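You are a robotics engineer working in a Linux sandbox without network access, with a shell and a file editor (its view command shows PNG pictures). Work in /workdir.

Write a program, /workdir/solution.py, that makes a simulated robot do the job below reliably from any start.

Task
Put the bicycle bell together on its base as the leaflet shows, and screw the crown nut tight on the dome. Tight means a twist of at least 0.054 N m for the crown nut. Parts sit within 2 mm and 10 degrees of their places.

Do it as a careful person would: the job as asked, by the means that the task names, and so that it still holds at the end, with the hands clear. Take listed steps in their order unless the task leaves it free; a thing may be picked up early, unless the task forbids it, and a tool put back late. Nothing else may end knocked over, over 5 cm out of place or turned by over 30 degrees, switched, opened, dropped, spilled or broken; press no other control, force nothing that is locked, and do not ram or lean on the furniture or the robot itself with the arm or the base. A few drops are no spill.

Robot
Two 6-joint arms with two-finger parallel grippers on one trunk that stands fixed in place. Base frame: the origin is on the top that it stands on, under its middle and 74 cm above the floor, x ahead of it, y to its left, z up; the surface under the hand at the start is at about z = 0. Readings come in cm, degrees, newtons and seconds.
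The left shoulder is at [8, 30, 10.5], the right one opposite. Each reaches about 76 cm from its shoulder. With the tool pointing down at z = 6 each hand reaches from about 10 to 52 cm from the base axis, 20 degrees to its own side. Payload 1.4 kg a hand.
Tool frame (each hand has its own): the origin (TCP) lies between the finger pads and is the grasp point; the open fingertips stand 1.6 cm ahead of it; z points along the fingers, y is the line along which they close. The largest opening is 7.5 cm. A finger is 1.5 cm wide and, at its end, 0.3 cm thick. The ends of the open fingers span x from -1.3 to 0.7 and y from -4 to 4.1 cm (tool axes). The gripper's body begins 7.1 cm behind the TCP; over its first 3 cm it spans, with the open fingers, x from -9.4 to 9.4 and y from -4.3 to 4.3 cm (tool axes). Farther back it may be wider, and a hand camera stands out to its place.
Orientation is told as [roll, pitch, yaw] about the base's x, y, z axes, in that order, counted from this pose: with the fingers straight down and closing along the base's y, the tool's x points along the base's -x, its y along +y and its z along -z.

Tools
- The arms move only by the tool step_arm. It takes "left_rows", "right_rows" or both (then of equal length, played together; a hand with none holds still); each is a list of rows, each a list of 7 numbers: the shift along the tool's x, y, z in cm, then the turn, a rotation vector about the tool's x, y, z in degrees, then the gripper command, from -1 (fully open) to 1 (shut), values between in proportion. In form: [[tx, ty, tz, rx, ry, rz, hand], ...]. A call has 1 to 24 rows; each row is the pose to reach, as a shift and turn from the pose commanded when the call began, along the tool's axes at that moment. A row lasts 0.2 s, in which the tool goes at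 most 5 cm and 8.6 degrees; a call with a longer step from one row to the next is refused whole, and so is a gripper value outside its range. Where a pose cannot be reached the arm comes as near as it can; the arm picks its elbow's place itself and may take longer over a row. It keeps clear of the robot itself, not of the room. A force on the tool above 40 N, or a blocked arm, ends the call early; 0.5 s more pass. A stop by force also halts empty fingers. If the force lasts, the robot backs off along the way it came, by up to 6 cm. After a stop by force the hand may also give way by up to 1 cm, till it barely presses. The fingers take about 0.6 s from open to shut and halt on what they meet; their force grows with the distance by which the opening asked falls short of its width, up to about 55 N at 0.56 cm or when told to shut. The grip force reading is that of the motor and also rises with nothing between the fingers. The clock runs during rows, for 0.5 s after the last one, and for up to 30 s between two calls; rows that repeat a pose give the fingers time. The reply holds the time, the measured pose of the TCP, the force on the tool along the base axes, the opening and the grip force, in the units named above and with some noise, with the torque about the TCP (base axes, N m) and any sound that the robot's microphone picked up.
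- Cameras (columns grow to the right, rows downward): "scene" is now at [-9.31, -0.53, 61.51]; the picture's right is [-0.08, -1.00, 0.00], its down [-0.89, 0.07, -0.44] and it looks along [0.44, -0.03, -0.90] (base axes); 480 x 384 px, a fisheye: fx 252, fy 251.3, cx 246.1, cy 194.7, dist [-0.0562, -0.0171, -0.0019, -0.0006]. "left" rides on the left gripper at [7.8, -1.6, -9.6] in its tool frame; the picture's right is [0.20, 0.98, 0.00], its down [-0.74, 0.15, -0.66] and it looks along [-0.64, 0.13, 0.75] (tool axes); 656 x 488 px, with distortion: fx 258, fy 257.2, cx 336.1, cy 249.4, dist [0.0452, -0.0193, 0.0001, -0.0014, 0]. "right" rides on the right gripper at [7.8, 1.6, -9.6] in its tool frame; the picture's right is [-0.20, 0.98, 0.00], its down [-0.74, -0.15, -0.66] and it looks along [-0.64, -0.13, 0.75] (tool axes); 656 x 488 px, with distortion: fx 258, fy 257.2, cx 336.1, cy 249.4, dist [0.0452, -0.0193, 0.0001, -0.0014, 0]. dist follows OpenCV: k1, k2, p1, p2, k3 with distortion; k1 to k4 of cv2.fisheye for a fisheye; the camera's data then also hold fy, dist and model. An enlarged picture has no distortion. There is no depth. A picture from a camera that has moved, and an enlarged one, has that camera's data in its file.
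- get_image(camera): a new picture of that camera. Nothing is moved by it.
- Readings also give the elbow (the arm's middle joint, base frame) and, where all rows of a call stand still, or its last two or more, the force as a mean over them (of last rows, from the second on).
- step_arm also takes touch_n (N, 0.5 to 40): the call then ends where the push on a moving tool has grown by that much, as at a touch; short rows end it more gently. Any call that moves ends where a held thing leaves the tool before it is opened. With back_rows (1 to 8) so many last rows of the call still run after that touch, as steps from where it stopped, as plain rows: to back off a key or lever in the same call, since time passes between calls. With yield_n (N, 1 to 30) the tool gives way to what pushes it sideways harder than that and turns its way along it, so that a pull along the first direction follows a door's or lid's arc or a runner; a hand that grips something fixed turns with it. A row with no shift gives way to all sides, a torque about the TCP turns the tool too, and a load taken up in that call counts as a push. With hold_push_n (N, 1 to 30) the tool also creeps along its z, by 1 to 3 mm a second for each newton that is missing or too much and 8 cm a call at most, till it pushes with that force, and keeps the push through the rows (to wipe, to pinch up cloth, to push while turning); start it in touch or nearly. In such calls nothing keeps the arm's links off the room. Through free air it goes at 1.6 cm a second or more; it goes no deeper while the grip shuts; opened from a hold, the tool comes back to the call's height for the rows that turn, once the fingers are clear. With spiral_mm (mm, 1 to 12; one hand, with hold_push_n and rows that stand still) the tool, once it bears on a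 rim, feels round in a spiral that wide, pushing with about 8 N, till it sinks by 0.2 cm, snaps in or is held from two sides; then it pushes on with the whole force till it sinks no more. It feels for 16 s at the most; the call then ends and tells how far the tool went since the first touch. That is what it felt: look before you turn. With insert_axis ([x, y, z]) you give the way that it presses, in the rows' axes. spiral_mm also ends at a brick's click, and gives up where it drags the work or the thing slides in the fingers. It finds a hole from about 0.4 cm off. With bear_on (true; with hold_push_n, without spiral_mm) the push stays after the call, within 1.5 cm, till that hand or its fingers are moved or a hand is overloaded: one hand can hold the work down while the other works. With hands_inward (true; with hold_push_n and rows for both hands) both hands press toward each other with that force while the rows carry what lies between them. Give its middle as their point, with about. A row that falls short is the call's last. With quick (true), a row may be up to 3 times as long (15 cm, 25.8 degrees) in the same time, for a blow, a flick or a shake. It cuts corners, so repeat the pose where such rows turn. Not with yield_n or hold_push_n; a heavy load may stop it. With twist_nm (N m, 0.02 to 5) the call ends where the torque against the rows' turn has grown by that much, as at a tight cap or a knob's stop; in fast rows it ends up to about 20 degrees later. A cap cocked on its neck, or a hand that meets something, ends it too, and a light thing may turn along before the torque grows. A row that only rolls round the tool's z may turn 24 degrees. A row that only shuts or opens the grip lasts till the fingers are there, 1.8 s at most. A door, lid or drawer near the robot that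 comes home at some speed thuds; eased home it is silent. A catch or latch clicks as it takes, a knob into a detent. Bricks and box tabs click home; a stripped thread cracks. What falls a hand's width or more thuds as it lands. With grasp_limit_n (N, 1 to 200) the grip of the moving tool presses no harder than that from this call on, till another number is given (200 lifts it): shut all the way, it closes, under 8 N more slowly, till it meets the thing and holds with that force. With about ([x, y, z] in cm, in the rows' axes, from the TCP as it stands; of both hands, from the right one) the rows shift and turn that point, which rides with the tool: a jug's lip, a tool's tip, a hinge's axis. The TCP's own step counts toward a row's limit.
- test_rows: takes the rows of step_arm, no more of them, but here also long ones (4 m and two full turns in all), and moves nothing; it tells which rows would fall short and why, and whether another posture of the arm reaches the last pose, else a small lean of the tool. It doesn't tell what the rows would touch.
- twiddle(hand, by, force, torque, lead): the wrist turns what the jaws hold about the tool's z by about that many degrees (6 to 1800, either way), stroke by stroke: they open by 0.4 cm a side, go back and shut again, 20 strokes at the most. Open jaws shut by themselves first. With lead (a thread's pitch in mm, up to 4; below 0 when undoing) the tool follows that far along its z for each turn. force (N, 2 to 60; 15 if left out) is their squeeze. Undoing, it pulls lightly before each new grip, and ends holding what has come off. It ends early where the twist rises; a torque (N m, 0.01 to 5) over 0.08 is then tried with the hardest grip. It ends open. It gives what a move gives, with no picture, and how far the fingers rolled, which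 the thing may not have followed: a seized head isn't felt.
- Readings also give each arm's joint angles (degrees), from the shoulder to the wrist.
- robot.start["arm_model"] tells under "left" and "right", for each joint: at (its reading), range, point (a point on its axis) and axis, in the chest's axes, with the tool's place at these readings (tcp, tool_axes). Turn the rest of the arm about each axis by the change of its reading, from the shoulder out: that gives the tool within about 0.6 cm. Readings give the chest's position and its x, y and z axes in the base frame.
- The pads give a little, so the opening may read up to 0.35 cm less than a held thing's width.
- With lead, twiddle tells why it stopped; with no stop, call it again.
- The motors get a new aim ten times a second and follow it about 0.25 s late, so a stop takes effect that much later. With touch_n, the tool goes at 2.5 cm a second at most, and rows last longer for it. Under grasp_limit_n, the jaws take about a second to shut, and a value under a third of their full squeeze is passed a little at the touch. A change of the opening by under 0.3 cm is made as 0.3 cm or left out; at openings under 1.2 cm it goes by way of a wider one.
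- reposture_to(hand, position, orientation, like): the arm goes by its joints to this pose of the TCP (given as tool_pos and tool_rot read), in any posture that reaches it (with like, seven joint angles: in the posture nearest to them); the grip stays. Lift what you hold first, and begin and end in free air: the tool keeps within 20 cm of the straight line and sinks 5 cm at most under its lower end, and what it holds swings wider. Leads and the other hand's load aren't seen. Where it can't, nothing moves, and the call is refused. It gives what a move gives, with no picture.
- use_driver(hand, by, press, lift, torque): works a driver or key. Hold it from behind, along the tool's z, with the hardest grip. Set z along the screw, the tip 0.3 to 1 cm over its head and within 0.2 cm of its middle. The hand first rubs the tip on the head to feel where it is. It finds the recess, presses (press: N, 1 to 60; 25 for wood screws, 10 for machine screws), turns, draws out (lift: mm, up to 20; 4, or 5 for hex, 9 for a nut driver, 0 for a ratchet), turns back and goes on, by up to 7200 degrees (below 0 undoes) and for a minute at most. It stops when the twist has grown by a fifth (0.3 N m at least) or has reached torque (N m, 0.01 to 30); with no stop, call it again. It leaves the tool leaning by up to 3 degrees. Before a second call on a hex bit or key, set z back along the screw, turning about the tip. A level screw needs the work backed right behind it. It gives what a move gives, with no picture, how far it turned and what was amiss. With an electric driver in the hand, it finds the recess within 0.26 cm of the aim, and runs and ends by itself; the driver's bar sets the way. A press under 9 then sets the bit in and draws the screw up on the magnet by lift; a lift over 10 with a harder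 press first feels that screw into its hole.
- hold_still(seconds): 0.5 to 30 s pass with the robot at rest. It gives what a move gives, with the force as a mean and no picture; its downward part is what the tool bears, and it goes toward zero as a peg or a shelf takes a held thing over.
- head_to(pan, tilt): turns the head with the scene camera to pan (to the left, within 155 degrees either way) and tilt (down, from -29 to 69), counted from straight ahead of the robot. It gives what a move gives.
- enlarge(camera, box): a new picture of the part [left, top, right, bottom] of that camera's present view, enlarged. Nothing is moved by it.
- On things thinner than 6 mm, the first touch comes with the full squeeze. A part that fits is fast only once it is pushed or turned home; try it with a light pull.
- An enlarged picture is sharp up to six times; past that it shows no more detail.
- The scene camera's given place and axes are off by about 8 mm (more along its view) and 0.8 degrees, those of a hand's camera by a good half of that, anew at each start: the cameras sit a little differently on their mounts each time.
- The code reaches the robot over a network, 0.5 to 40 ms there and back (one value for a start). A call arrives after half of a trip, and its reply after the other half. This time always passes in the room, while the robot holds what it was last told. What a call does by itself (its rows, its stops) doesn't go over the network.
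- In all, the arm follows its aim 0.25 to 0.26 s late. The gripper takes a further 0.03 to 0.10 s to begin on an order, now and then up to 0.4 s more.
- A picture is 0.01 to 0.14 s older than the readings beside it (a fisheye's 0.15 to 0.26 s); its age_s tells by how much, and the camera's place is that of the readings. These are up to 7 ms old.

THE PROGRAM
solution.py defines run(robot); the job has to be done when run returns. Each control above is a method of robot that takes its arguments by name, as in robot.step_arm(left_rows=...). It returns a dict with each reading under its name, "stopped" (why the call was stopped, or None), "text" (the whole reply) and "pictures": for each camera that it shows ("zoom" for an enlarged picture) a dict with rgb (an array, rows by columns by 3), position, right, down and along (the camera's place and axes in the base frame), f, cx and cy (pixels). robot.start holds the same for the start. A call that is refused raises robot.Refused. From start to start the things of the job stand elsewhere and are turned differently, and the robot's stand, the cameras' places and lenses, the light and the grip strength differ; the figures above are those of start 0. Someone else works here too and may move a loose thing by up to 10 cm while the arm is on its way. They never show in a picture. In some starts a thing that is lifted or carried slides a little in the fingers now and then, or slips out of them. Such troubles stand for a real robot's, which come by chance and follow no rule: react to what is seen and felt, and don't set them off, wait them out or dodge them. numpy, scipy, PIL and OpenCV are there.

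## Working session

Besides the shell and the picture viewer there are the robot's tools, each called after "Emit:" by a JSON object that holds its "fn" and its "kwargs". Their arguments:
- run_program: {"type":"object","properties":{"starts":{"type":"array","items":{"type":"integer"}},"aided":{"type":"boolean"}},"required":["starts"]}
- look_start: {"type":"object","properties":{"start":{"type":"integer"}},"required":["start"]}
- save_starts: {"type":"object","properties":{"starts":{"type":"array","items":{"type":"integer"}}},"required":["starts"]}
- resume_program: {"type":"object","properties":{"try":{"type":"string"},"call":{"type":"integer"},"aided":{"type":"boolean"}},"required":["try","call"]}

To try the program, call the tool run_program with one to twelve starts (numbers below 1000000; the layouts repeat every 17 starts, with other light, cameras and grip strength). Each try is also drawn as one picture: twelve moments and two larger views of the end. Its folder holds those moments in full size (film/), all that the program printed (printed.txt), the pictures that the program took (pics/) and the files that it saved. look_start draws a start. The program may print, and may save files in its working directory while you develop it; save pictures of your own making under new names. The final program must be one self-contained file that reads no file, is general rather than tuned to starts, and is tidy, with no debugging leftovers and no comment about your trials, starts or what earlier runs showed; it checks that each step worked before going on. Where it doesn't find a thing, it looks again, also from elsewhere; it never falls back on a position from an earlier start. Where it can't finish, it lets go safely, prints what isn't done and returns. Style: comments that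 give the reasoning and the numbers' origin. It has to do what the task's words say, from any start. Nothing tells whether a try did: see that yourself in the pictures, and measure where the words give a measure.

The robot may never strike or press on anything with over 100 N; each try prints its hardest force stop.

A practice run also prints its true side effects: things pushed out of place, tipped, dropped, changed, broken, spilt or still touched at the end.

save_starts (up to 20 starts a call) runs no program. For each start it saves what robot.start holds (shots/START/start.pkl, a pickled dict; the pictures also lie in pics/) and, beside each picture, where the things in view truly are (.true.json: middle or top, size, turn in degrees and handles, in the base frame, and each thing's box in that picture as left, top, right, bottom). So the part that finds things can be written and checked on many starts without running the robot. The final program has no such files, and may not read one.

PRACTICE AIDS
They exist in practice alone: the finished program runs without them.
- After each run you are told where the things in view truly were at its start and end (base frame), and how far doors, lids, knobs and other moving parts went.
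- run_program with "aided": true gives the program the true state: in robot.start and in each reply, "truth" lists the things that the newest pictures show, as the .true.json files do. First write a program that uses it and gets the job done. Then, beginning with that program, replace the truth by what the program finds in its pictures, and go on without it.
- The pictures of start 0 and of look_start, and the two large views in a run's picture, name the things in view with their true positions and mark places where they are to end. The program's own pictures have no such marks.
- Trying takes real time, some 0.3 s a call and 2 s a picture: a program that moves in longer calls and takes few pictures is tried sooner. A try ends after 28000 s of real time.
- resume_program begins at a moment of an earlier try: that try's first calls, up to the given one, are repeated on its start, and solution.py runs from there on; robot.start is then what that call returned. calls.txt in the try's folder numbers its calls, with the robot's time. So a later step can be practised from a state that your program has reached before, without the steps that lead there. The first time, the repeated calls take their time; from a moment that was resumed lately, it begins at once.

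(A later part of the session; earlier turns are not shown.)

```bash
cd /workdir; sed -n 270,520p src/58_place.py
```

```text
                    continue
                self.travel(arm, posture)
                arm.cast = colour_cast(self.sight(arm, -1.0, 7.0, unsure=True), self.room.board)
                views.append(arm.wide_view())
            except Trouble:
                continue
            if len(views) == 4:
                break
        if len(views) < 2:
            raise Trouble(f"the {arm.side} camera doesn't find the base")
        # The hand's camera tells more finely than the head's where the board lies.
        screens = self.all_screens() + fingers(arm.width).at(arm.tool)
        self.room.board = refine(views, BOARD, self.room.board, (0.1, 0.1, 0.001, 0.001, 0.001, 0.3), screens, reaches=(5, 3)).T
        self.park(arm)

    def survey(self):
        for pan, tilt in ((0, 55), (20, 50), (-20, 50), (0, 45)):
            try:
                self.head.turn(pan, tilt)
                self.find_kit()
                break
            except Trouble as trouble:
                print(f"With the head at {pan}, {tilt}: {trouble}.")
        else:
            raise Trouble("the kit isn't to be seen")
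        for arm in self.arms:
            self.park(arm)
        self.review()
        for arm in self.arms:
            # Dark fingers show badly against a shadow, but well against the board.
            for T in (None, hand_pose(self.bell[:3, 3] * (1, 1, 0) + (-6, arm.outward * 12, 17))):
                if T is not None:
                    self.travel(arm, within_reach(arm, T))
                if self.find_fingers(arm):
                    break
            else:
                raise Trouble(f"the {arm.side} camera doesn't find its fingers")
            arm.opening = 7.5
            self.calibrate(arm)

    def check_base(self):
        """Follows the base if it has been moved."""
        picture, screens = self.head.look(self.bell[:3, 3] - 3 * UP, 10), self.loose_screens(self.bell[:3, 3], ())
        fit = search([picture], BASE, [self.bell], flat(1.0), (1, 1, 0.01, 0.01, 0.01, 3), screens, tries=1)[0]
        note("check base", "", fit, self.bell)
        T = fit.T if fit.support > 0.55 else self.find_base()[0]
        if norm(T[:2, 3] - self.bell[:2, 3]) > 0.5 or abs(yaw_of(T) - yaw_of(self.bell)) > 2.5:
            self.set_bell(level(*T[:2, 3], -TABLE_TOP, yaw_of(T)))
            for arm in self.arms:
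                arm.doubt(0.5, 1.5)
                self.calibrate(arm)

    # ---- the parts

    def tiles(self, columns):
        """Pictures from the head, each of some 20 cm of the table within the hands' reach."""
        pictures = (self.head.look((x, self.bell[1, 3] + y, 0), 10) for x in (10, 26, 44) for y in columns)
        return [picture for picture in pictures if picture is not None]

    def candidates(self, part, pictures, screens, most=6):
        """Grounded fits of the part at the clearest patches of its colour; the likeliest comes first."""
        spots = [(clearness, picture, pixel) for picture in pictures
                 for clearness, pixel in patches(picture, part.colour, part.girth, screens) if picture.inside(pixel, 12)]
        points = [self.places[other][:3, 3] for other in self.kin(part) if other in self.places and other is not part]
        fits = []
        for clearness, picture, pixel in sorted(spots, key=lambda spot: -spot[0]):
            point = picture.ground(pixel, self.room.floor(picture.ground(pixel, 0.5)) + 0.5) - 0.5 * UP
            # The robot's own feet are no parts, and nothing can be taken from behind the leaflet.
            taken = min(norm(point[:2]) - 5.7, *(norm((point - arm.chain.points[0])[:2]) - 6.5 for arm in self.arms))
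            if taken < 0 or apply(inv(self.leaflet), point)[0] > 2 or any(norm((point - other)[:2]) < 1.2 for other in points):
                continue
            points.append(point)
            fit, eye = identify(picture, part, point, 0.3 * part.size + 0.3, screens)[0], picture.camera[:3, 3]
            # From 1 cm nearer, so that a part on a peg isn't taken to lie behind the peg.
            fit.T = self.room.grounded(part, shifted(fit.T, unit(eye - point)), eye)
            fit.pictures, fit.clearness = [picture], clearness
            fits.append(fit)
            if len(fits) == most:
                break
        return sorted(fits, key=lambda fit: -fit.score)

    def review(self):
        """With both hands drawn back, checks that things are where they were, and looks for those that aren't."""
        for arm in self.arms:
            self.park(arm)
        self.check_base()
        tiles, arms = self.tiles((-21, 0, 21)), self.arm_screens()
        # The spring is the least plain, so it comes last, when the others are known.
        for part in sorted(self.parts, key=lambda part: part.colour is BLACK):
            if part in self.fitted:
                continue
            screens, least = self.all_screens(part) + arms, 0.3
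            if part in self.places:
                T = self.places[part]
                if self.in_cup(T[:3, 3]) or in_sight(self.head.camera, apply(T, part.dots[::9]), screens).mean() < 0.6:
                    continue
                tile = min(tiles, key=lambda tile: norm(tile.pixels(T[:3, 3]) - (tile.width / 2, tile.height / 2)))
                fit = search([tile], part.solid, [T], flat(1.0), (0.6, 0.6, 0.3, 2, 2, 3), screens, tries=2)[0]
                least = max(least, judge([tile], part, fit, screens).score + 0.1)
                note("still", part.name, round(fit.score, 2))
                if fit.score > 0.45:
                    continue
            for fit in self.candidates(part, tiles, screens)[:1]:
                note("scan", f"{part.name} {fit.score:.2f}", fit, self.bell, fit.pictures, part.solid, screens)
                if fit.score > least:
                    self.set_place(part, fit.T)

    def look_at(self, part, point, radius):
        """Brings the hand that sees the place best to look at it; gives that hand."""
        targets = point + at_height(np.r_[circle(radius, n=10), circle(radius / 2, n=6)], 0.3)
        screens, shunned = self.all_screens(*self.kin(part)) + SLAB.at(self.room.board), self.looks[part][-4:]
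        offsets = [(1.5, 0, depth) for depth in (7, 11, 15) if depth > 1.5 * radius]
        options = [(*option, arm) for arm in self.arms for option in self.viewpoints(arm, targets, offsets, screens, shunned)]
        if options:
            self.park(self.other(max(options, key=lambda option: option[0])[3]))
        arm, ray = self.go_and_look(options)
        self.looks[part].append(ray)
        self.orient(arm)
        return arm

    def inspect(self, part, point, radius):
        """A close look for the part within `radius` of a point on the floor. Gives the likeliest fit."""
        try:
            arm = self.look_at(part, point, part.size / 2 + radius / 3)
        except NoWay:
            return Fit(self.bell)
        picture = arm.look(point + 0.5 * UP, 0.6 * part.size + radius)
        screens, eye = self.screens(point, *self.kin(part)), picture.camera[:3, 3]
        fit = scrutinise(picture, part, point, radius, screens, self.room)
        note("inspect", f"{part.name} {fit.score:.2f} t{tilt_of(fit.T):.0f}", fit, level(*point), [picture], part.solid, screens)
        # A ring's edges fit the nut's knurling fairly well, so the other kind of part has its say.
        for rival in [other for other in self.kin(part) if other.size != part.size][-1:]:
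            claim = scrutinise(picture, rival, point, radius, screens, self.room)
            note("rival", f"{rival.name} {claim.score:.2f} t{tilt_of(claim.T):.0f}", claim, level(*point))
            same = angle_between(apply(claim.T, rival.middle) - eye, apply(fit.T, part.middle) - eye) < 3.5
            if claim.score > max(fit.score, FOUND):
                self.claim(rival, self.room.grounded(rival, claim.T, eye))
                fit.score *= not same
        if fit.score < FOUND or not self.in_cup(apply(fit.T, part.middle)):
            fit.T = self.room.grounded(part, fit.T, eye)
            return fit
        # In the cup it may lie on anything, so the other hand's camera has to tell its height.
        self.stand_by(self.other(arm), apply(fit.T, part.dots[::9]), arm.tool, part)
        both = self.watch(arm, part, fit.T, 1.0, 8.0)
        fit.T = both.T if both.support > 0.5 else fit.T
        return fit

    def leads(self, part):
        """Places where the part may be, with their radius: the likeliest first, then further and further afield."""
        def under(T):
            middle = apply(T, part.middle)
            return np.r_[middle[:2], apply(T, part.dots)[:, 2].min()], 1.5

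        if part in self.places:
            yield under(self.places[part])
            self.forget(part)
        # It may have been taken for another of its colour.
        yield from [under(self.places[other]) for other in self.kin(part) if other in self.places]
        for arm in self.arms:
            self.park(arm)
        screens = self.all_screens(part) + self.arm_screens()
        fits = self.candidates(part, self.tiles((-42, -21, 0, 21, 42)), screens, 10)
        yield from (under(fit.T) for fit in fits[:2] if fit.score > 0.3)
        # The head doesn't see well into the cup, nor behind the base.
        yield from [(apply(self.bell, 0.5 * UP), 2.8)] * 2
        yield from ((apply(self.bell, (7, y, BOARD_TOP)), 4.0) for y in (3, -3))
        yield from (under(fit.T) for fit in fits[:5] if 0.1 < fit.score <= 0.3)
        yield from ((apply(self.bell, (x, 0, PLINTH[2])), 4.0) for x in (-2.5, 2.5))
        for x, y in product((4, -10, -22), (12, -12, 28, -28)):
            point = self.bell[:3, 3] * (1, 1, 0) + (x, y, 0)
            try:
                arm = self.look_at(part, point, 8.0)
            except NoWay:
                continue
            fits = self.candidates(part, [arm.look(point, 11)], self.all_screens(part))
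            yield from (under(fit.T) for fit in fits[:2] if fit.score > 0.3)

    def locate(self, part):
        for point, radius in self.leads(part):
            fit = self.inspect(part, point, radius)
            middle = apply(fit.T, part.middle)
            if 0.2 < fit.score < FOUND + 0.1 or fit.score > FOUND and radius > 3:
                # A faint or distant sighting is followed up from another side.
                again = self.inspect(part, np.r_[middle[:2], apply(fit.T, part.dots)[:, 2].min()], 1.5)
                fit = again if again.score > fit.score - 0.2 else fit
            if fit.score > FOUND:
                self.claim(part, fit.T)
                return fit.T
        raise Lost(f"the {part.name} isn't to be found")

    # ---- seeing a part at the base with both hands' cameras

    def stand_by(self, arm, targets, tool, part):
        """Brings a hand to where its camera sees the targets from the side.

        The other hand works at about that pose, or up to 4 cm above it, and rolls as far as the part asks.
        """
        worker, roll = self.other(arm), 220.0 if part is self.parts[-1] else 50.0 if part.round else 20.0
        postures = np.array([within_reach(worker, shifted(tool, height * UP)) for height in (0, 4)]).repeat(7, 0)
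        postures[:, -1] = np.clip(postures[:, -1] + roll * np.tile(np.linspace(-1, 1, 7), 2), *(0.95 * worker.chain.limits[-1]))
        taken = np.concatenate([worker.solid(posture).dots(2.0) for posture in (worker.angles, *postures)])
        taken = thinned(taken, 1.5)
        screens = self.screens(self.bell[:3, 3], part) + fingers(worker.width).at(tool)
        shunned = [targets.mean(0) - (tool @ worker.mount)[:3, 3]]

        def apart(posture):
            hand = hand_gap(apply(inv(arm.poses_at(posture)[0]), taken), 0.0, 7.5)
            return min(hand.min(), link_gaps(arm, posture, taken)[0])

        # At these places in the tool's axes the targets show between the open fingers, from 30 to 45 cm.
        offsets = [(-16, 0, 9), (-20, 0, 9), (-19, 0, 13), (-23, 0, 15), (-27, 0, 17), (-30, 0, 15)]
        options = self.viewpoints(arm, targets, offsets, screens, shunned)
        gaps, least = [apart(posture) for _, posture, _ in options], 0.0
        # The arms' shapes are known to about 3 cm, so the robot is asked, too, whether they would meet.
        for _ in range(3):
            self.go_and_look([(merit + 0.15 * min(gap, 5), *rest, arm) for (merit, *rest), gap in zip(options, gaps) if gap > least])
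            note("stand by", arm.side, apart(arm.angles), norm(targets.mean(0) - (arm.tool @ arm.mount)[:3, 3]))
            if "other arm" not in worker.shortfall(list(worker.chain.forward(postures)[0])):
                return
            least = apart(arm.angles) + 2.5
            if least > max(gaps):
                return

    def both_sights(self, arm, part, T):
        height = np.clip(apply(inv(self.bell) @ T, part.middle)[2], 0.5, 2.2)
        broad = part in self.parts[-2:]  # The dome hides the cup.
        return [self.sight(hand, height, 5.1 if broad else 3.6, broad=broad) for hand in (arm, self.other(arm))]

    def watch(self, arm, part, T, radius, lean=0.0, pictures=None):
        """Fits a part at the base that lies within `radius` and about `lean` degrees of pose T."""
        self.set_place(part, T)
        pictures = pictures or self.both_sights(arm, part, T)
        screens = self.screens(T[:3, 3], part)
        turns = [np.zeros(3)] + [axis * angle for axis in np.r_[np.eye(3), -np.eye(3)]
                                 for angle in np.arange(lean, 0, -max(7.0, lean / 8))]
        guesses = [swung(T, apply(T, part.middle), turn @ arm.tool[:3, :3].T) for turn in turns]
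        give = 2.0 + lean / 30
        fit = search(pictures, part.solid, guesses, np.eye(3) * radius, (0.2, 0.2, 0.2, give, give, give), screens,
                     tries=min(len(turns) + 2, 8))[0]
        fit.T, fit.pictures = part.like(fit.T, T), pictures
        note("watch", part.name, fit, T, pictures, part.solid, screens)
        return fit
```

```bash
cd /workdir; cat src/60_job.py
```

```text
# ----------------------------------------------------------------------------------------------
# The job.
# ----------------------------------------------------------------------------------------------

class Job(Workplace):
    def __init__(self, robot):
        super().__init__(robot)
        self.hold = None  # the part that is in a hand
        self.tried = {part: [] for part in self.parts}  # the ways in which each part has been gone for
        self.mishaps = (Trouble, robot.Refused)

    def seat_of(self, part):
        """Where the part belongs, given how those before it lie."""
        lever, spring, gear, link, rotor, ring, other_ring, dome, nut = self.parts
        if part is spring:
            hook = apply(inv(self.bell) @ self.places[lever], np.r_[LEVER_HOOK, 0])[:2]
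            return self.bell @ level(*(hook + SPRING_PIN) / 2, 0.255, bearing(SPRING_PIN - hook))
        if part in (ring, other_ring):
            yaw = 90 + wrap(yaw_of(inv(self.bell) @ self.places[rotor]) - 90, 180)
            return self.bell @ level(0, 0, ROTOR_DECK, yaw) @ level(RING_PIN if part is ring else -RING_PIN, 0, 0)
        return self.bell @ {lever: level(*LEVER_PIN, 0), gear: level(*GEAR_PIN, 0),
                            link: level(*(LEVER_PIN + GEAR_PIN) / 2, 0.6, bearing(GEAR_PIN - LEVER_PIN)),
                            rotor: level(0, 0, 0, 90), dome: level(0, 0, DOME_SEAT), nut: level(0, 0, NUT_SEAT)}[part]

    def misses(self, part, T):
        """From each of the part's holes to where it belongs."""
        return apply(part.like(self.seat_of(part), T), part.holes) - apply(T, part.holes)

    def seated(self, part, T):
        """The task allows 2 mm and 10 degrees; a little is kept in hand for the errors of measuring."""
        seat = part.like(self.seat_of(part), T)
        return norm(apply(T, part.dots) - apply(seat, part.dots), axis=1).max() < 0.17 and norm(offset(seat, T)[3:]) < 7

    def engaged(self, part, T):
        """Whether the pins are in the part's holes."""
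        miss = self.misses(part, T)
        return norm(miss[:, :2], axis=1).max() < 0.15 and -miss[:, 2].min() < part.rise - 0.07 and tilt_of(T) < 12 + part.roll

    # ---- taking and leaving

    def examine(self, arm, part, T, radius):
        """The part's pose, within `radius` of T, as the hand that is about to take it sees it."""
        middle = apply(T, part.middle)
        if self.in_cup(middle):
            fit = self.watch(arm, part, T, min(radius, 0.3))
        else:
            self.orient(arm)
            picture, screens = arm.look(middle, 0.6 * part.size + radius), self.screens(middle, part)

            def fitted(turns, give):
                guesses = [swung(T, middle, turn) for turn in turns]
                return search([picture], part.solid, guesses, flat(radius), (radius, radius, 0.3, give, give, 3), screens)[0]

            leans = norm(lean_of(part, T)) > 3
            fit = fitted(np.outer((0, -4, 4) if radius > 1 else (0,), UP), 2.0 if leans else 0.1)
            if leans or fit.support < 0.7:
                other = fitted(at_height(np.r_[circle(6, n=6), circle(12, n=6)], 0), 5.0)
                fit = other if other.support > fit.support + 0.03 else fit
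            note("part", part.name, fit, T, [picture], part.solid, screens)
            # The part's size in the picture tells its distance to about 1 mm, and so does what it rests on.
            slide = (self.room.grounded(part, fit.T, picture.camera[:3, 3]) - fit.T)[:3, 3]
            note("   slide", slide)
            fit.T = shifted(fit.T, slide / 2 * (norm(slide) < 0.5))
        if fit.support < 0.5:
            raise Trouble(f"the {part.name} isn't where it was seen")
        return part.like(fit.T, T)

    def reach_for(self, hold, height):
        """Brings the open fingers around the part, from that height, looking after each step."""
        arm, part = hold.arm, hold.part
        # Fingertips that have to go down to the floor are first lined up clear of it, and then feel for it.
        above = 0.15 * (self.room.headroom(hold.tool[None], hold.width + hold.play)[0] < 0.1)
        for step in range(7):
            arm.settle(shifted(hold.tool, (height + above) * UP), TIP * UP, 0.04 + 0.1 * height)
            blocked = arm.pressing
            arm.ease()
            hold.found_at(self.examine(arm, part, hold.start, 0.6))
            self.set_place(part, hold.start)
            miss = apply(hold.tool, TIP * UP) + above * UP - apply(arm.tool, TIP * UP)
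            note("   miss", miss, blocked, above)
            if blocked and miss[2] < -0.25:
                break
            if height == 0 and norm(miss * (1, 1, not (blocked or above))) < 0.09 + 0.02 * step:
                if above:
                    arm.nudge((min(miss[2], 0) - 0.55) * UP, pace=0.3)
                    note("   touch", apply(arm.tool, TIP * UP) - apply(hold.tool, TIP * UP), arm.reading[:3, 3] - arm.aim[:3, 3], arm.force)
                    arm.ease()
                return
            if norm(miss[:2]) < 0.2:
                height = 0.0
        raise Trouble(f"the fingers don't get around the {part.name}")

    def way_in(self, picks):
        """The best hold with which the part goes straight from where it lies to its seat, or None."""
        part = picks.part
        # The nut has to be held along its axis, to be turned by the wrist.
        usable = part.grips[:, 2, 2] < -0.999 if part is self.parts[-1] else True
        return picks.for_goal(shifted(self.seat_of(part), part.drop * UP), part.rise - part.drop + 0.3, usable)

    def choose(self, part, T):
        """The best hold for the part. Only where there is no other may the fingers come close to things, or brush them."""
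        for play, slack in ((TAKE_PLAY, 0.0), (0.4, 0.08), (0.4, 0.25)):
            picks = Picks(self.room, self.arms, part, T, play, slack)
            for way in self.tried[part]:
                picks.shun(*way)
            hold = self.way_in(picks) or picks.for_turning()
            if hold:
                note("PLAN", part.name, hold, slack)
                return hold
        self.tried[part].clear()
        raise Trouble(f"no hand can take the {part.name} as it lies")

    def approach(self, part, T):
        """Brings a hand to 3 cm above its hold on the part, and gives that hold."""
        for _ in range(4):
            hold = self.choose(part, T)
            arm = hold.arm
            try:
                self.park(self.other(arm))
                arm.open_to(hold.width + hold.play)
                self.travel(arm, within_reach(arm, shifted(hold.tool, 3 * UP)))
                reached = not arm.shortfall([arm.aim_for(hold.tool)])
            except NoWay:
                reached = False
            self.tried[part].append((arm, hold.tool, not reached))
            if reached:
                return hold
        raise Trouble(f"no hand gets to the {part.name}")

    def take(self, hold):
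        arm, part = hold.arm, hold.part
        if self.in_cup(hold.start[:3, 3]):
            self.stand_by(self.other(arm), apply(hold.start, part.dots[::9]), hold.tool, part)
        hold.found_at(self.examine(arm, part, hold.start, 1.5))
        self.reach_for(hold, 1.0)
        planned, hold.held = hold.held, inv(arm.tool) @ hold.start
        # The fingers bring the part to their middle as they shut.
        hold.held[1, 3] += (apply(planned, part.middle) - apply(hold.held, part.middle))[1]
        arm.grasp(CARRY_FORCE)
        note("grasped", arm.width, hold.width, offset(planned, inv(arm.tool) @ hold.start))
        if not hold.firm:
            raise Trouble(f"the fingers missed the {part.name}")
        self.hold = hold

    def withdraw(self, arm):
        """Lifts the hand straight up: by 1.5 cm, and near the base until what it holds is above the post."""
        low = apply(arm.tool, TIP * UP)
        if self.hold and self.hold.arm is arm:
            low[2] = min(low[2], apply(self.hold.place, self.hold.part.dots)[:, 2].min())
        rise = max(1.5, self.bell[2, 3] + POST_TOP + 0.6 - low[2] if self.in_cup(low) else 0.0)
        arm.play(arm.path([within_reach(arm, shifted(arm.tool, h * UP)) for h in np.linspace(0, rise, 4)[1:]], pace=0.8))

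    def let_go(self):
        hold, self.hold = self.hold, None
        self.set_place(hold.part, hold.place)
        hold.arm.open_to(hold.width + RELEASE_PLAY)
        self.withdraw(hold.arm)

    def lay_down(self):
        """Lays the held part on a free spot, if possible so that it can go in from there; else back where it was."""
        hold = self.hold
        arm, part = hold.arm, hold.part
        self.park(self.other(arm))
        tools = put_downs(self.room, hold)

        def handy(tool):
            T = tool @ hold.held
            return tilt_of(T) < 26 and self.way_in(Picks(self.room, self.arms, part, swung(T, T[:3, 3], lean_of(part, T))))

        for tool in (*islice(filter(handy, tools[:12]), 2), *tools[:12:3], shifted(hold.tool, 0.1 * UP)):
            try:
                self.travel(arm, within_reach(arm, shifted(tool, 1.5 * UP)), hold)
            except NoWay:
                continue
            note("lay down", part.name, tool[:3, 3], tilt_of(tool @ hold.held))
            arm.settle(tool, TIP * UP, 0.1, pace=0.5)
            self.let_go()
            return
        raise Trouble(f"there is no place to lay the {part.name} down")

    # ---- putting a part in

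    def check_hold(self, first=False):
        """Measures anew how the part sits in the fingers; tells how far its holes are from where they belong."""
        hold = self.hold
        arm, part = hold.arm, hold.part
        if not hold.firm:
            raise Trouble(f"the {part.name} has slipped")
        fit = self.watch(arm, part, hold.place, *((0.4, 3.0) if first else (0.2, 0.0)))
        if first or fit.support < 0.62:
            # It may have slid in the fingers.
            fit = fit.unless(self.watch(arm, part, hold.place, 1.0, 28.0, fit.pictures))
        if first and fit.support < 0.62:
            # Or it has rolled over as the fingers shut.
            fit = fit.unless(self.watch(arm, part, hold.place, 0.6, 120.0, fit.pictures))
        if fit.support < 0.42:
            raise Trouble(f"the {part.name} isn't in the fingers as it was")
        note("   at", self.misses(part, fit.T).mean(0), tilt_of(fit.T), "in hand", offset(hold.place, fit.T), "lag", arm.reading[:3, 3] - arm.aim[:3, 3], arm.force, arm.width)
        hold.held = inv(arm.tool) @ fit.T
        return self.misses(part, fit.T)

    def best_seat(self):
        """The pose at its seat that suits the part as it is now held, and how far above that it is let go; or None."""
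        hold = self.hold
        arm, part = hold.arm, hold.part
        seat = part.like(self.seat_of(part), hold.place)
        yaws = range(-45, 46, 15) if part.round and not self.engaged(part, hold.place) else [0]
        rolls = np.unique(np.linspace(-part.roll, part.roll, 5))
        seats = np.array([seat @ pose(turn=(roll, 0, yaw)) for roll, yaw in product(rolls, yaws)])
        costs = np.array([0.05 * norm(offset(hold.place, T)[3:]) + 0.08 * tilt_of(T) for T in seats])
        # Let go with the pins 0.2 cm into its holes, it still slides home.
        drops = np.arange(part.drop, max(part.rise - 0.2, part.drop + 0.01), 0.12)
        for slack in (0.03, 0.15):
            merits = np.array([rate_tools(self.room, arm, part, shifted(seats, drop * UP) @ inv(hold.held),
                                          np.full(len(seats), hold.width), RELEASE_PLAY, part.rise - drop + 0.3,
                                          MOST_LEAN + 10, slack) - costs - 1.5 * drop for drop in drops])
            if merits.max() > -np.inf:
                i, k = np.unravel_index(merits.argmax(), merits.shape)
                note("best seat", slack, drops[i], offset(seat, seats[k])[3:], norm(offset(hold.place, seats[k])[3:]))
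                return seats[k], drops[i]
        return None

    def line_up(self, seat, miss):
        """Brings the part's holes to just above the pins; it comes down only while it is on course."""
        hold = self.hold
        arm, part = hold.arm, hold.part
        ready = part.rise + 0.12 + 0.006 * tilt_of(seat)
        for step in range(10):
            height, aside = -miss[:, 2].mean(), norm(miss[:, :2], axis=1).max()
            if height < ready + 0.2 and aside < 0.04 + 0.006 * step and angle_between(hold.place[:3, 2], seat[:3, 2]) < 2:
                break
            height = max(ready, height - (1.8 if aside < 0.3 else 0.0))
            tool = shifted(seat, height * UP) @ inv(hold.held)
            arm.settle(tool, apply(hold.held, part.holes.mean(0)), 0.025 + 0.1 * (height - ready))
            miss = self.check_hold()
        return miss

    def lower(self, seat, miss, height):
        """Lowers the part to that height above its seat, rubbing it round if it sticks. Tells how far off it ends."""
        hold = self.hold
        for radius in (0, 0, 0.1, 0.17):
            turn = rotvec(hold.part.like(seat, hold.place) @ inv(hold.place))
            hold.arm.nudge(miss.mean(0) + height * UP, turn * (norm(turn) > 1.2), apply(hold.place, hold.part.holes.mean(0)), pace=0.3)
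            if radius:
                aim = hold.arm.aim
                hold.arm.play([shifted(aim, np.r_[step, 0]) for step in circle(radius, n=9, span=(0, 360))] + [aim] * 2)
            miss = self.check_hold()
            if -miss[:, 2].min() < height + 0.1:
                break
        return miss

    def insert(self):
        """Brings the held part onto its pins, and down them as far as the fingers have room."""
        hold = self.hold
        arm, part = hold.arm, hold.part
        is_nut = part is self.parts[-1]
        if not self.engaged(part, hold.place):
            self.withdraw(arm)
            over = shifted(hold.goal, (self.bell[2, 3] + POST_TOP + 0.6 - hold.goal[2, 3]) * UP)
            self.travel(arm, within_reach(arm, over @ inv(hold.held)), hold)
            targets = apply(shifted(hold.goal, part.rise * UP), part.dots[::9])
            self.stand_by(self.other(arm), targets, hold.goal @ inv(hold.held), part)
        miss = self.check_hold(first=True)
        for _ in range(4):
            if self.engaged(part, hold.place):
                break
            seat, drop = self.best_seat() or (None, None)
            if seat is None:
                raise Trouble(f"the {part.name} can't go in as it is held")
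            miss = self.lower(seat, self.line_up(seat, miss), max(drop, part.rise - 0.3))
        # The nut meets the thread as soon as it is over the post's tip.
        if not self.engaged(part, hold.place) and not (is_nut and -miss[0, 2] < part.rise + 0.03):
            raise Trouble(f"the {part.name} doesn't go on")
        seat, drop = self.best_seat() or (None, None)
        while seat is not None and not is_nut:
            height = max(drop, -miss[:, 2].mean() - 0.6)
            miss = self.lower(seat, miss, min(height, -miss[:, 2].mean()))
            if height == drop or -miss[:, 2].min() > height + 0.1:
                break

    def confirm(self, arm, part):
        """Checks that the part sits as it should, and that those before it still do."""
        seat = part.like(self.seat_of(part), self.places[part])
        fit = self.watch(arm, part, seat, 0.35, 4.0)
        if fit.support < 0.6:
            fit = fit.unless(self.watch(arm, part, seat, 1.0, 21.0, fit.pictures))
        self.set_place(part, fit.T)
        note("FINAL", part.name, offset(seat, fit.T), fit.support)
        if fit.support < 0.45 or not self.seated(part, fit.T):
            raise Trouble(f"the {part.name} doesn't sit in its place")
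        self.fitted.append(part)
        if part in self.parts[-2:]:
            return  # The dome hides the others.
        for earlier in self.fitted[:-1]:
            T = self.places[earlier]
            check = self.watch(arm, earlier, T, 0.15, 5.0, fit.pictures)
            # Too little may show to tell. Where enough does, a part in its place has 0.65 and more of its edges borne out.
            if check.count > 150 and check.support > 0.65:
                self.set_place(earlier, check.T)
                note("EARLIER", earlier.name, offset(earlier.like(self.seat_of(earlier), check.T), check.T), check.support)
            if check.count > 150 and check.support < 0.35 or not self.seated(earlier, self.places[earlier]):
                note("UNSEATED", earlier.name)
                self.fitted.remove(earlier)

    # ---- the nut

    def twist(self, arm):
        """The torque against a turn that tightens. Single readings scatter by 0.02 N m, hence the mean."""
        twists = []
        for _ in range(5):
            arm.read(self.robot.hold_still(seconds=0.5))
            twists.append(arm.twist)
        return np.mean(twists)

    def reach_for_nut(self, hold, height):
        """Centres the open fingers, at the roll that they have, on the nut, which stands that far above its seat."""
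        hold.held = pose((0.06, 0, TIP + 0.25), FINGERS_DOWN)
        hold.start = hold.part.like(shifted(self.seat_of(hold.part), height * UP), hold.place)
        self.reach_for(hold, 0.0)

    def run_down(self, hold):
        """Spins the nut down its thread of 0.7 mm pitch, two turns at a time, until it bears on the dome."""
        arm, nut = hold.arm, hold.part
        height, idle = -self.misses(nut, hold.place)[0, 2], 0
        while idle < 3:
            reply = self.robot.twiddle(hand=arm.side, by=720, force=25, torque=0.08, lead=0.7)
            self.hold = None  # From the first stroke on it sits on the post, and the fingers end open.
            arm.read(reply)
            arm.aim, arm.opening = arm.reading, arm.width
            fit = self.watch(arm, nut, shifted(self.seat_of(nut), max(height - 0.1, 0) * UP), 0.3, 4.0)
            before, height = height, -self.misses(nut, fit.T)[0, 2]
            note("twiddled", reply["text"][reply["text"].find("fingers rolled"):].replace("\n", "; "), "height", height, arm.angles[5], arm.width)
            if fit.support < 0.5 or not self.engaged(nut, fit.T):
                raise Trouble("the nut doesn't take the thread")
            if height < 0.06 and reply["stopped"]:
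                return
            idle = idle + 1 if height > before - 0.03 else 0
            self.reach_for_nut(hold, height)
        if height > 0.1:
            raise Trouble("the nut doesn't go further down")

    def tighten(self, hold):
        """Turns the nut by small steps until the wrist feels clearly more than the 0.054 N m that are asked for."""
        arm, roll = hold.arm, pose(turn=6 * UP)
        for force in (38, 38, 55, 55):
            self.reach_for_nut(hold, 0.0)
            # The wrist needs 70 degrees of room to roll on. Its own friction is felt with the fingers still open.
            back = max(6.0, arm.chain.limits[-1, 0] + 75 - arm.angles[-1])
            arm.glide(arm.aim @ pose(turn=-back * UP))
            self.reach_for_nut(hold, 0.0)
            arm.glide(arm.aim @ roll)
            friction = self.twist(arm)
            arm.grasp(force)
            if not hold.firm:
                raise Trouble("the fingers missed the nut")
            for _ in range(10):
                arm.glide(arm.aim @ roll, pace=1.0)
                twist = self.twist(arm) - friction
                note("twist", force, twist, friction, arm.angles[5])
                if twist > 0.072:
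                    break
            arm.open_to(hold.width + TAKE_PLAY)
            if twist > 0.072:
                return twist
        raise Trouble("the nut doesn't come tight")

    # ---- all of it

    def fit(self, part):
        """One attempt to bring the part to its seat, or at least to where it can go in from."""
        self.review()
        T = self.locate(part)
        if self.seated(part, T) and part is not self.parts[-1]:
            self.fitted.append(part)
            return
        hold = self.approach(part, T)
        self.take(hold)
        if hold.goal is None:
            self.withdraw(hold.arm)
            self.lay_down()
            return
        self.insert()
        if part is self.parts[-1]:
            self.run_down(hold)
            print(f"The crown nut is tight: the wrist felt {self.tighten(hold):.2f} N m.")
            self.withdraw(hold.arm)
        else:
            self.let_go()
        self.confirm(hold.arm, part)

    def recover(self):
        """Frees the hands after a mishap: a part that is still held is laid down, and the hands rise."""
        hold = self.hold
        if hold:
            # If the part has slipped out, the fingers now shut on nothing.
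            hold.arm.grasp(CARRY_FORCE)
            hold.width = hold.arm.width + 0.1
            if hold.width < 0.2:
                self.hold = None
                self.forget(hold.part)
            elif self.engaged(hold.part, hold.place):
                self.let_go()
            else:
                self.withdraw(hold.arm)
                self.lay_down()
        for arm in self.arms:
            if arm.opening == 0:
                arm.open_to(arm.width + RELEASE_PLAY)
            if arm.tool[2, 3] < self.bell[2, 3] + POST_TOP + 2.5:
                self.withdraw(arm)

    def persist(self, step):
        """Tries a step up to three times; tells whether it worked."""
        for _ in range(3):
            try:
                step()
                return True
            except self.mishaps as trouble:
                print(f"Then: {trouble}.")
        return False

    def assemble(self):
        patience = dict.fromkeys(self.parts, 10.0)
        while len(self.fitted) < len(self.parts):
            part = next(part for part in self.parts if part not in self.fitted)
            if patience[part] <= 0:
                raise Trouble(f"the {part.name} can't be put in")
            try:
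                patience[part] -= 0.5
                self.fit(part)
            except self.mishaps as trouble:
                print(f"At the {part.name}: {trouble}.")
                note("TROUBLE", part.name, trouble)
                # A search of the whole table is made twice at the most.
                patience[part] -= 4.5 if isinstance(trouble, Lost) else 0.5
                if not self.persist(self.recover) and self.hold:
                    raise Trouble(f"the {part.name} can't be laid down") from None

    def finish(self):
        """Leaves the hands empty and clear of the bell, as far as they get."""
        self.persist(self.recover)
        for arm in self.arms:
            self.persist(partial(self.park, arm))


def run(robot):
    job = Job(robot)
    try:
        job.survey()
        job.assemble()
        print("The bell is put together.")
    except job.mishaps as trouble:
        missing = ", ".join(part.name for part in job.parts if part not in job.fitted)
        print(f"Not done, as {trouble}. Not in place: {missing}.")
    finally:
        # Until the leaflet has been found, the hands haven't moved.
        if job.leaflet is not None:
            job.finish()
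```

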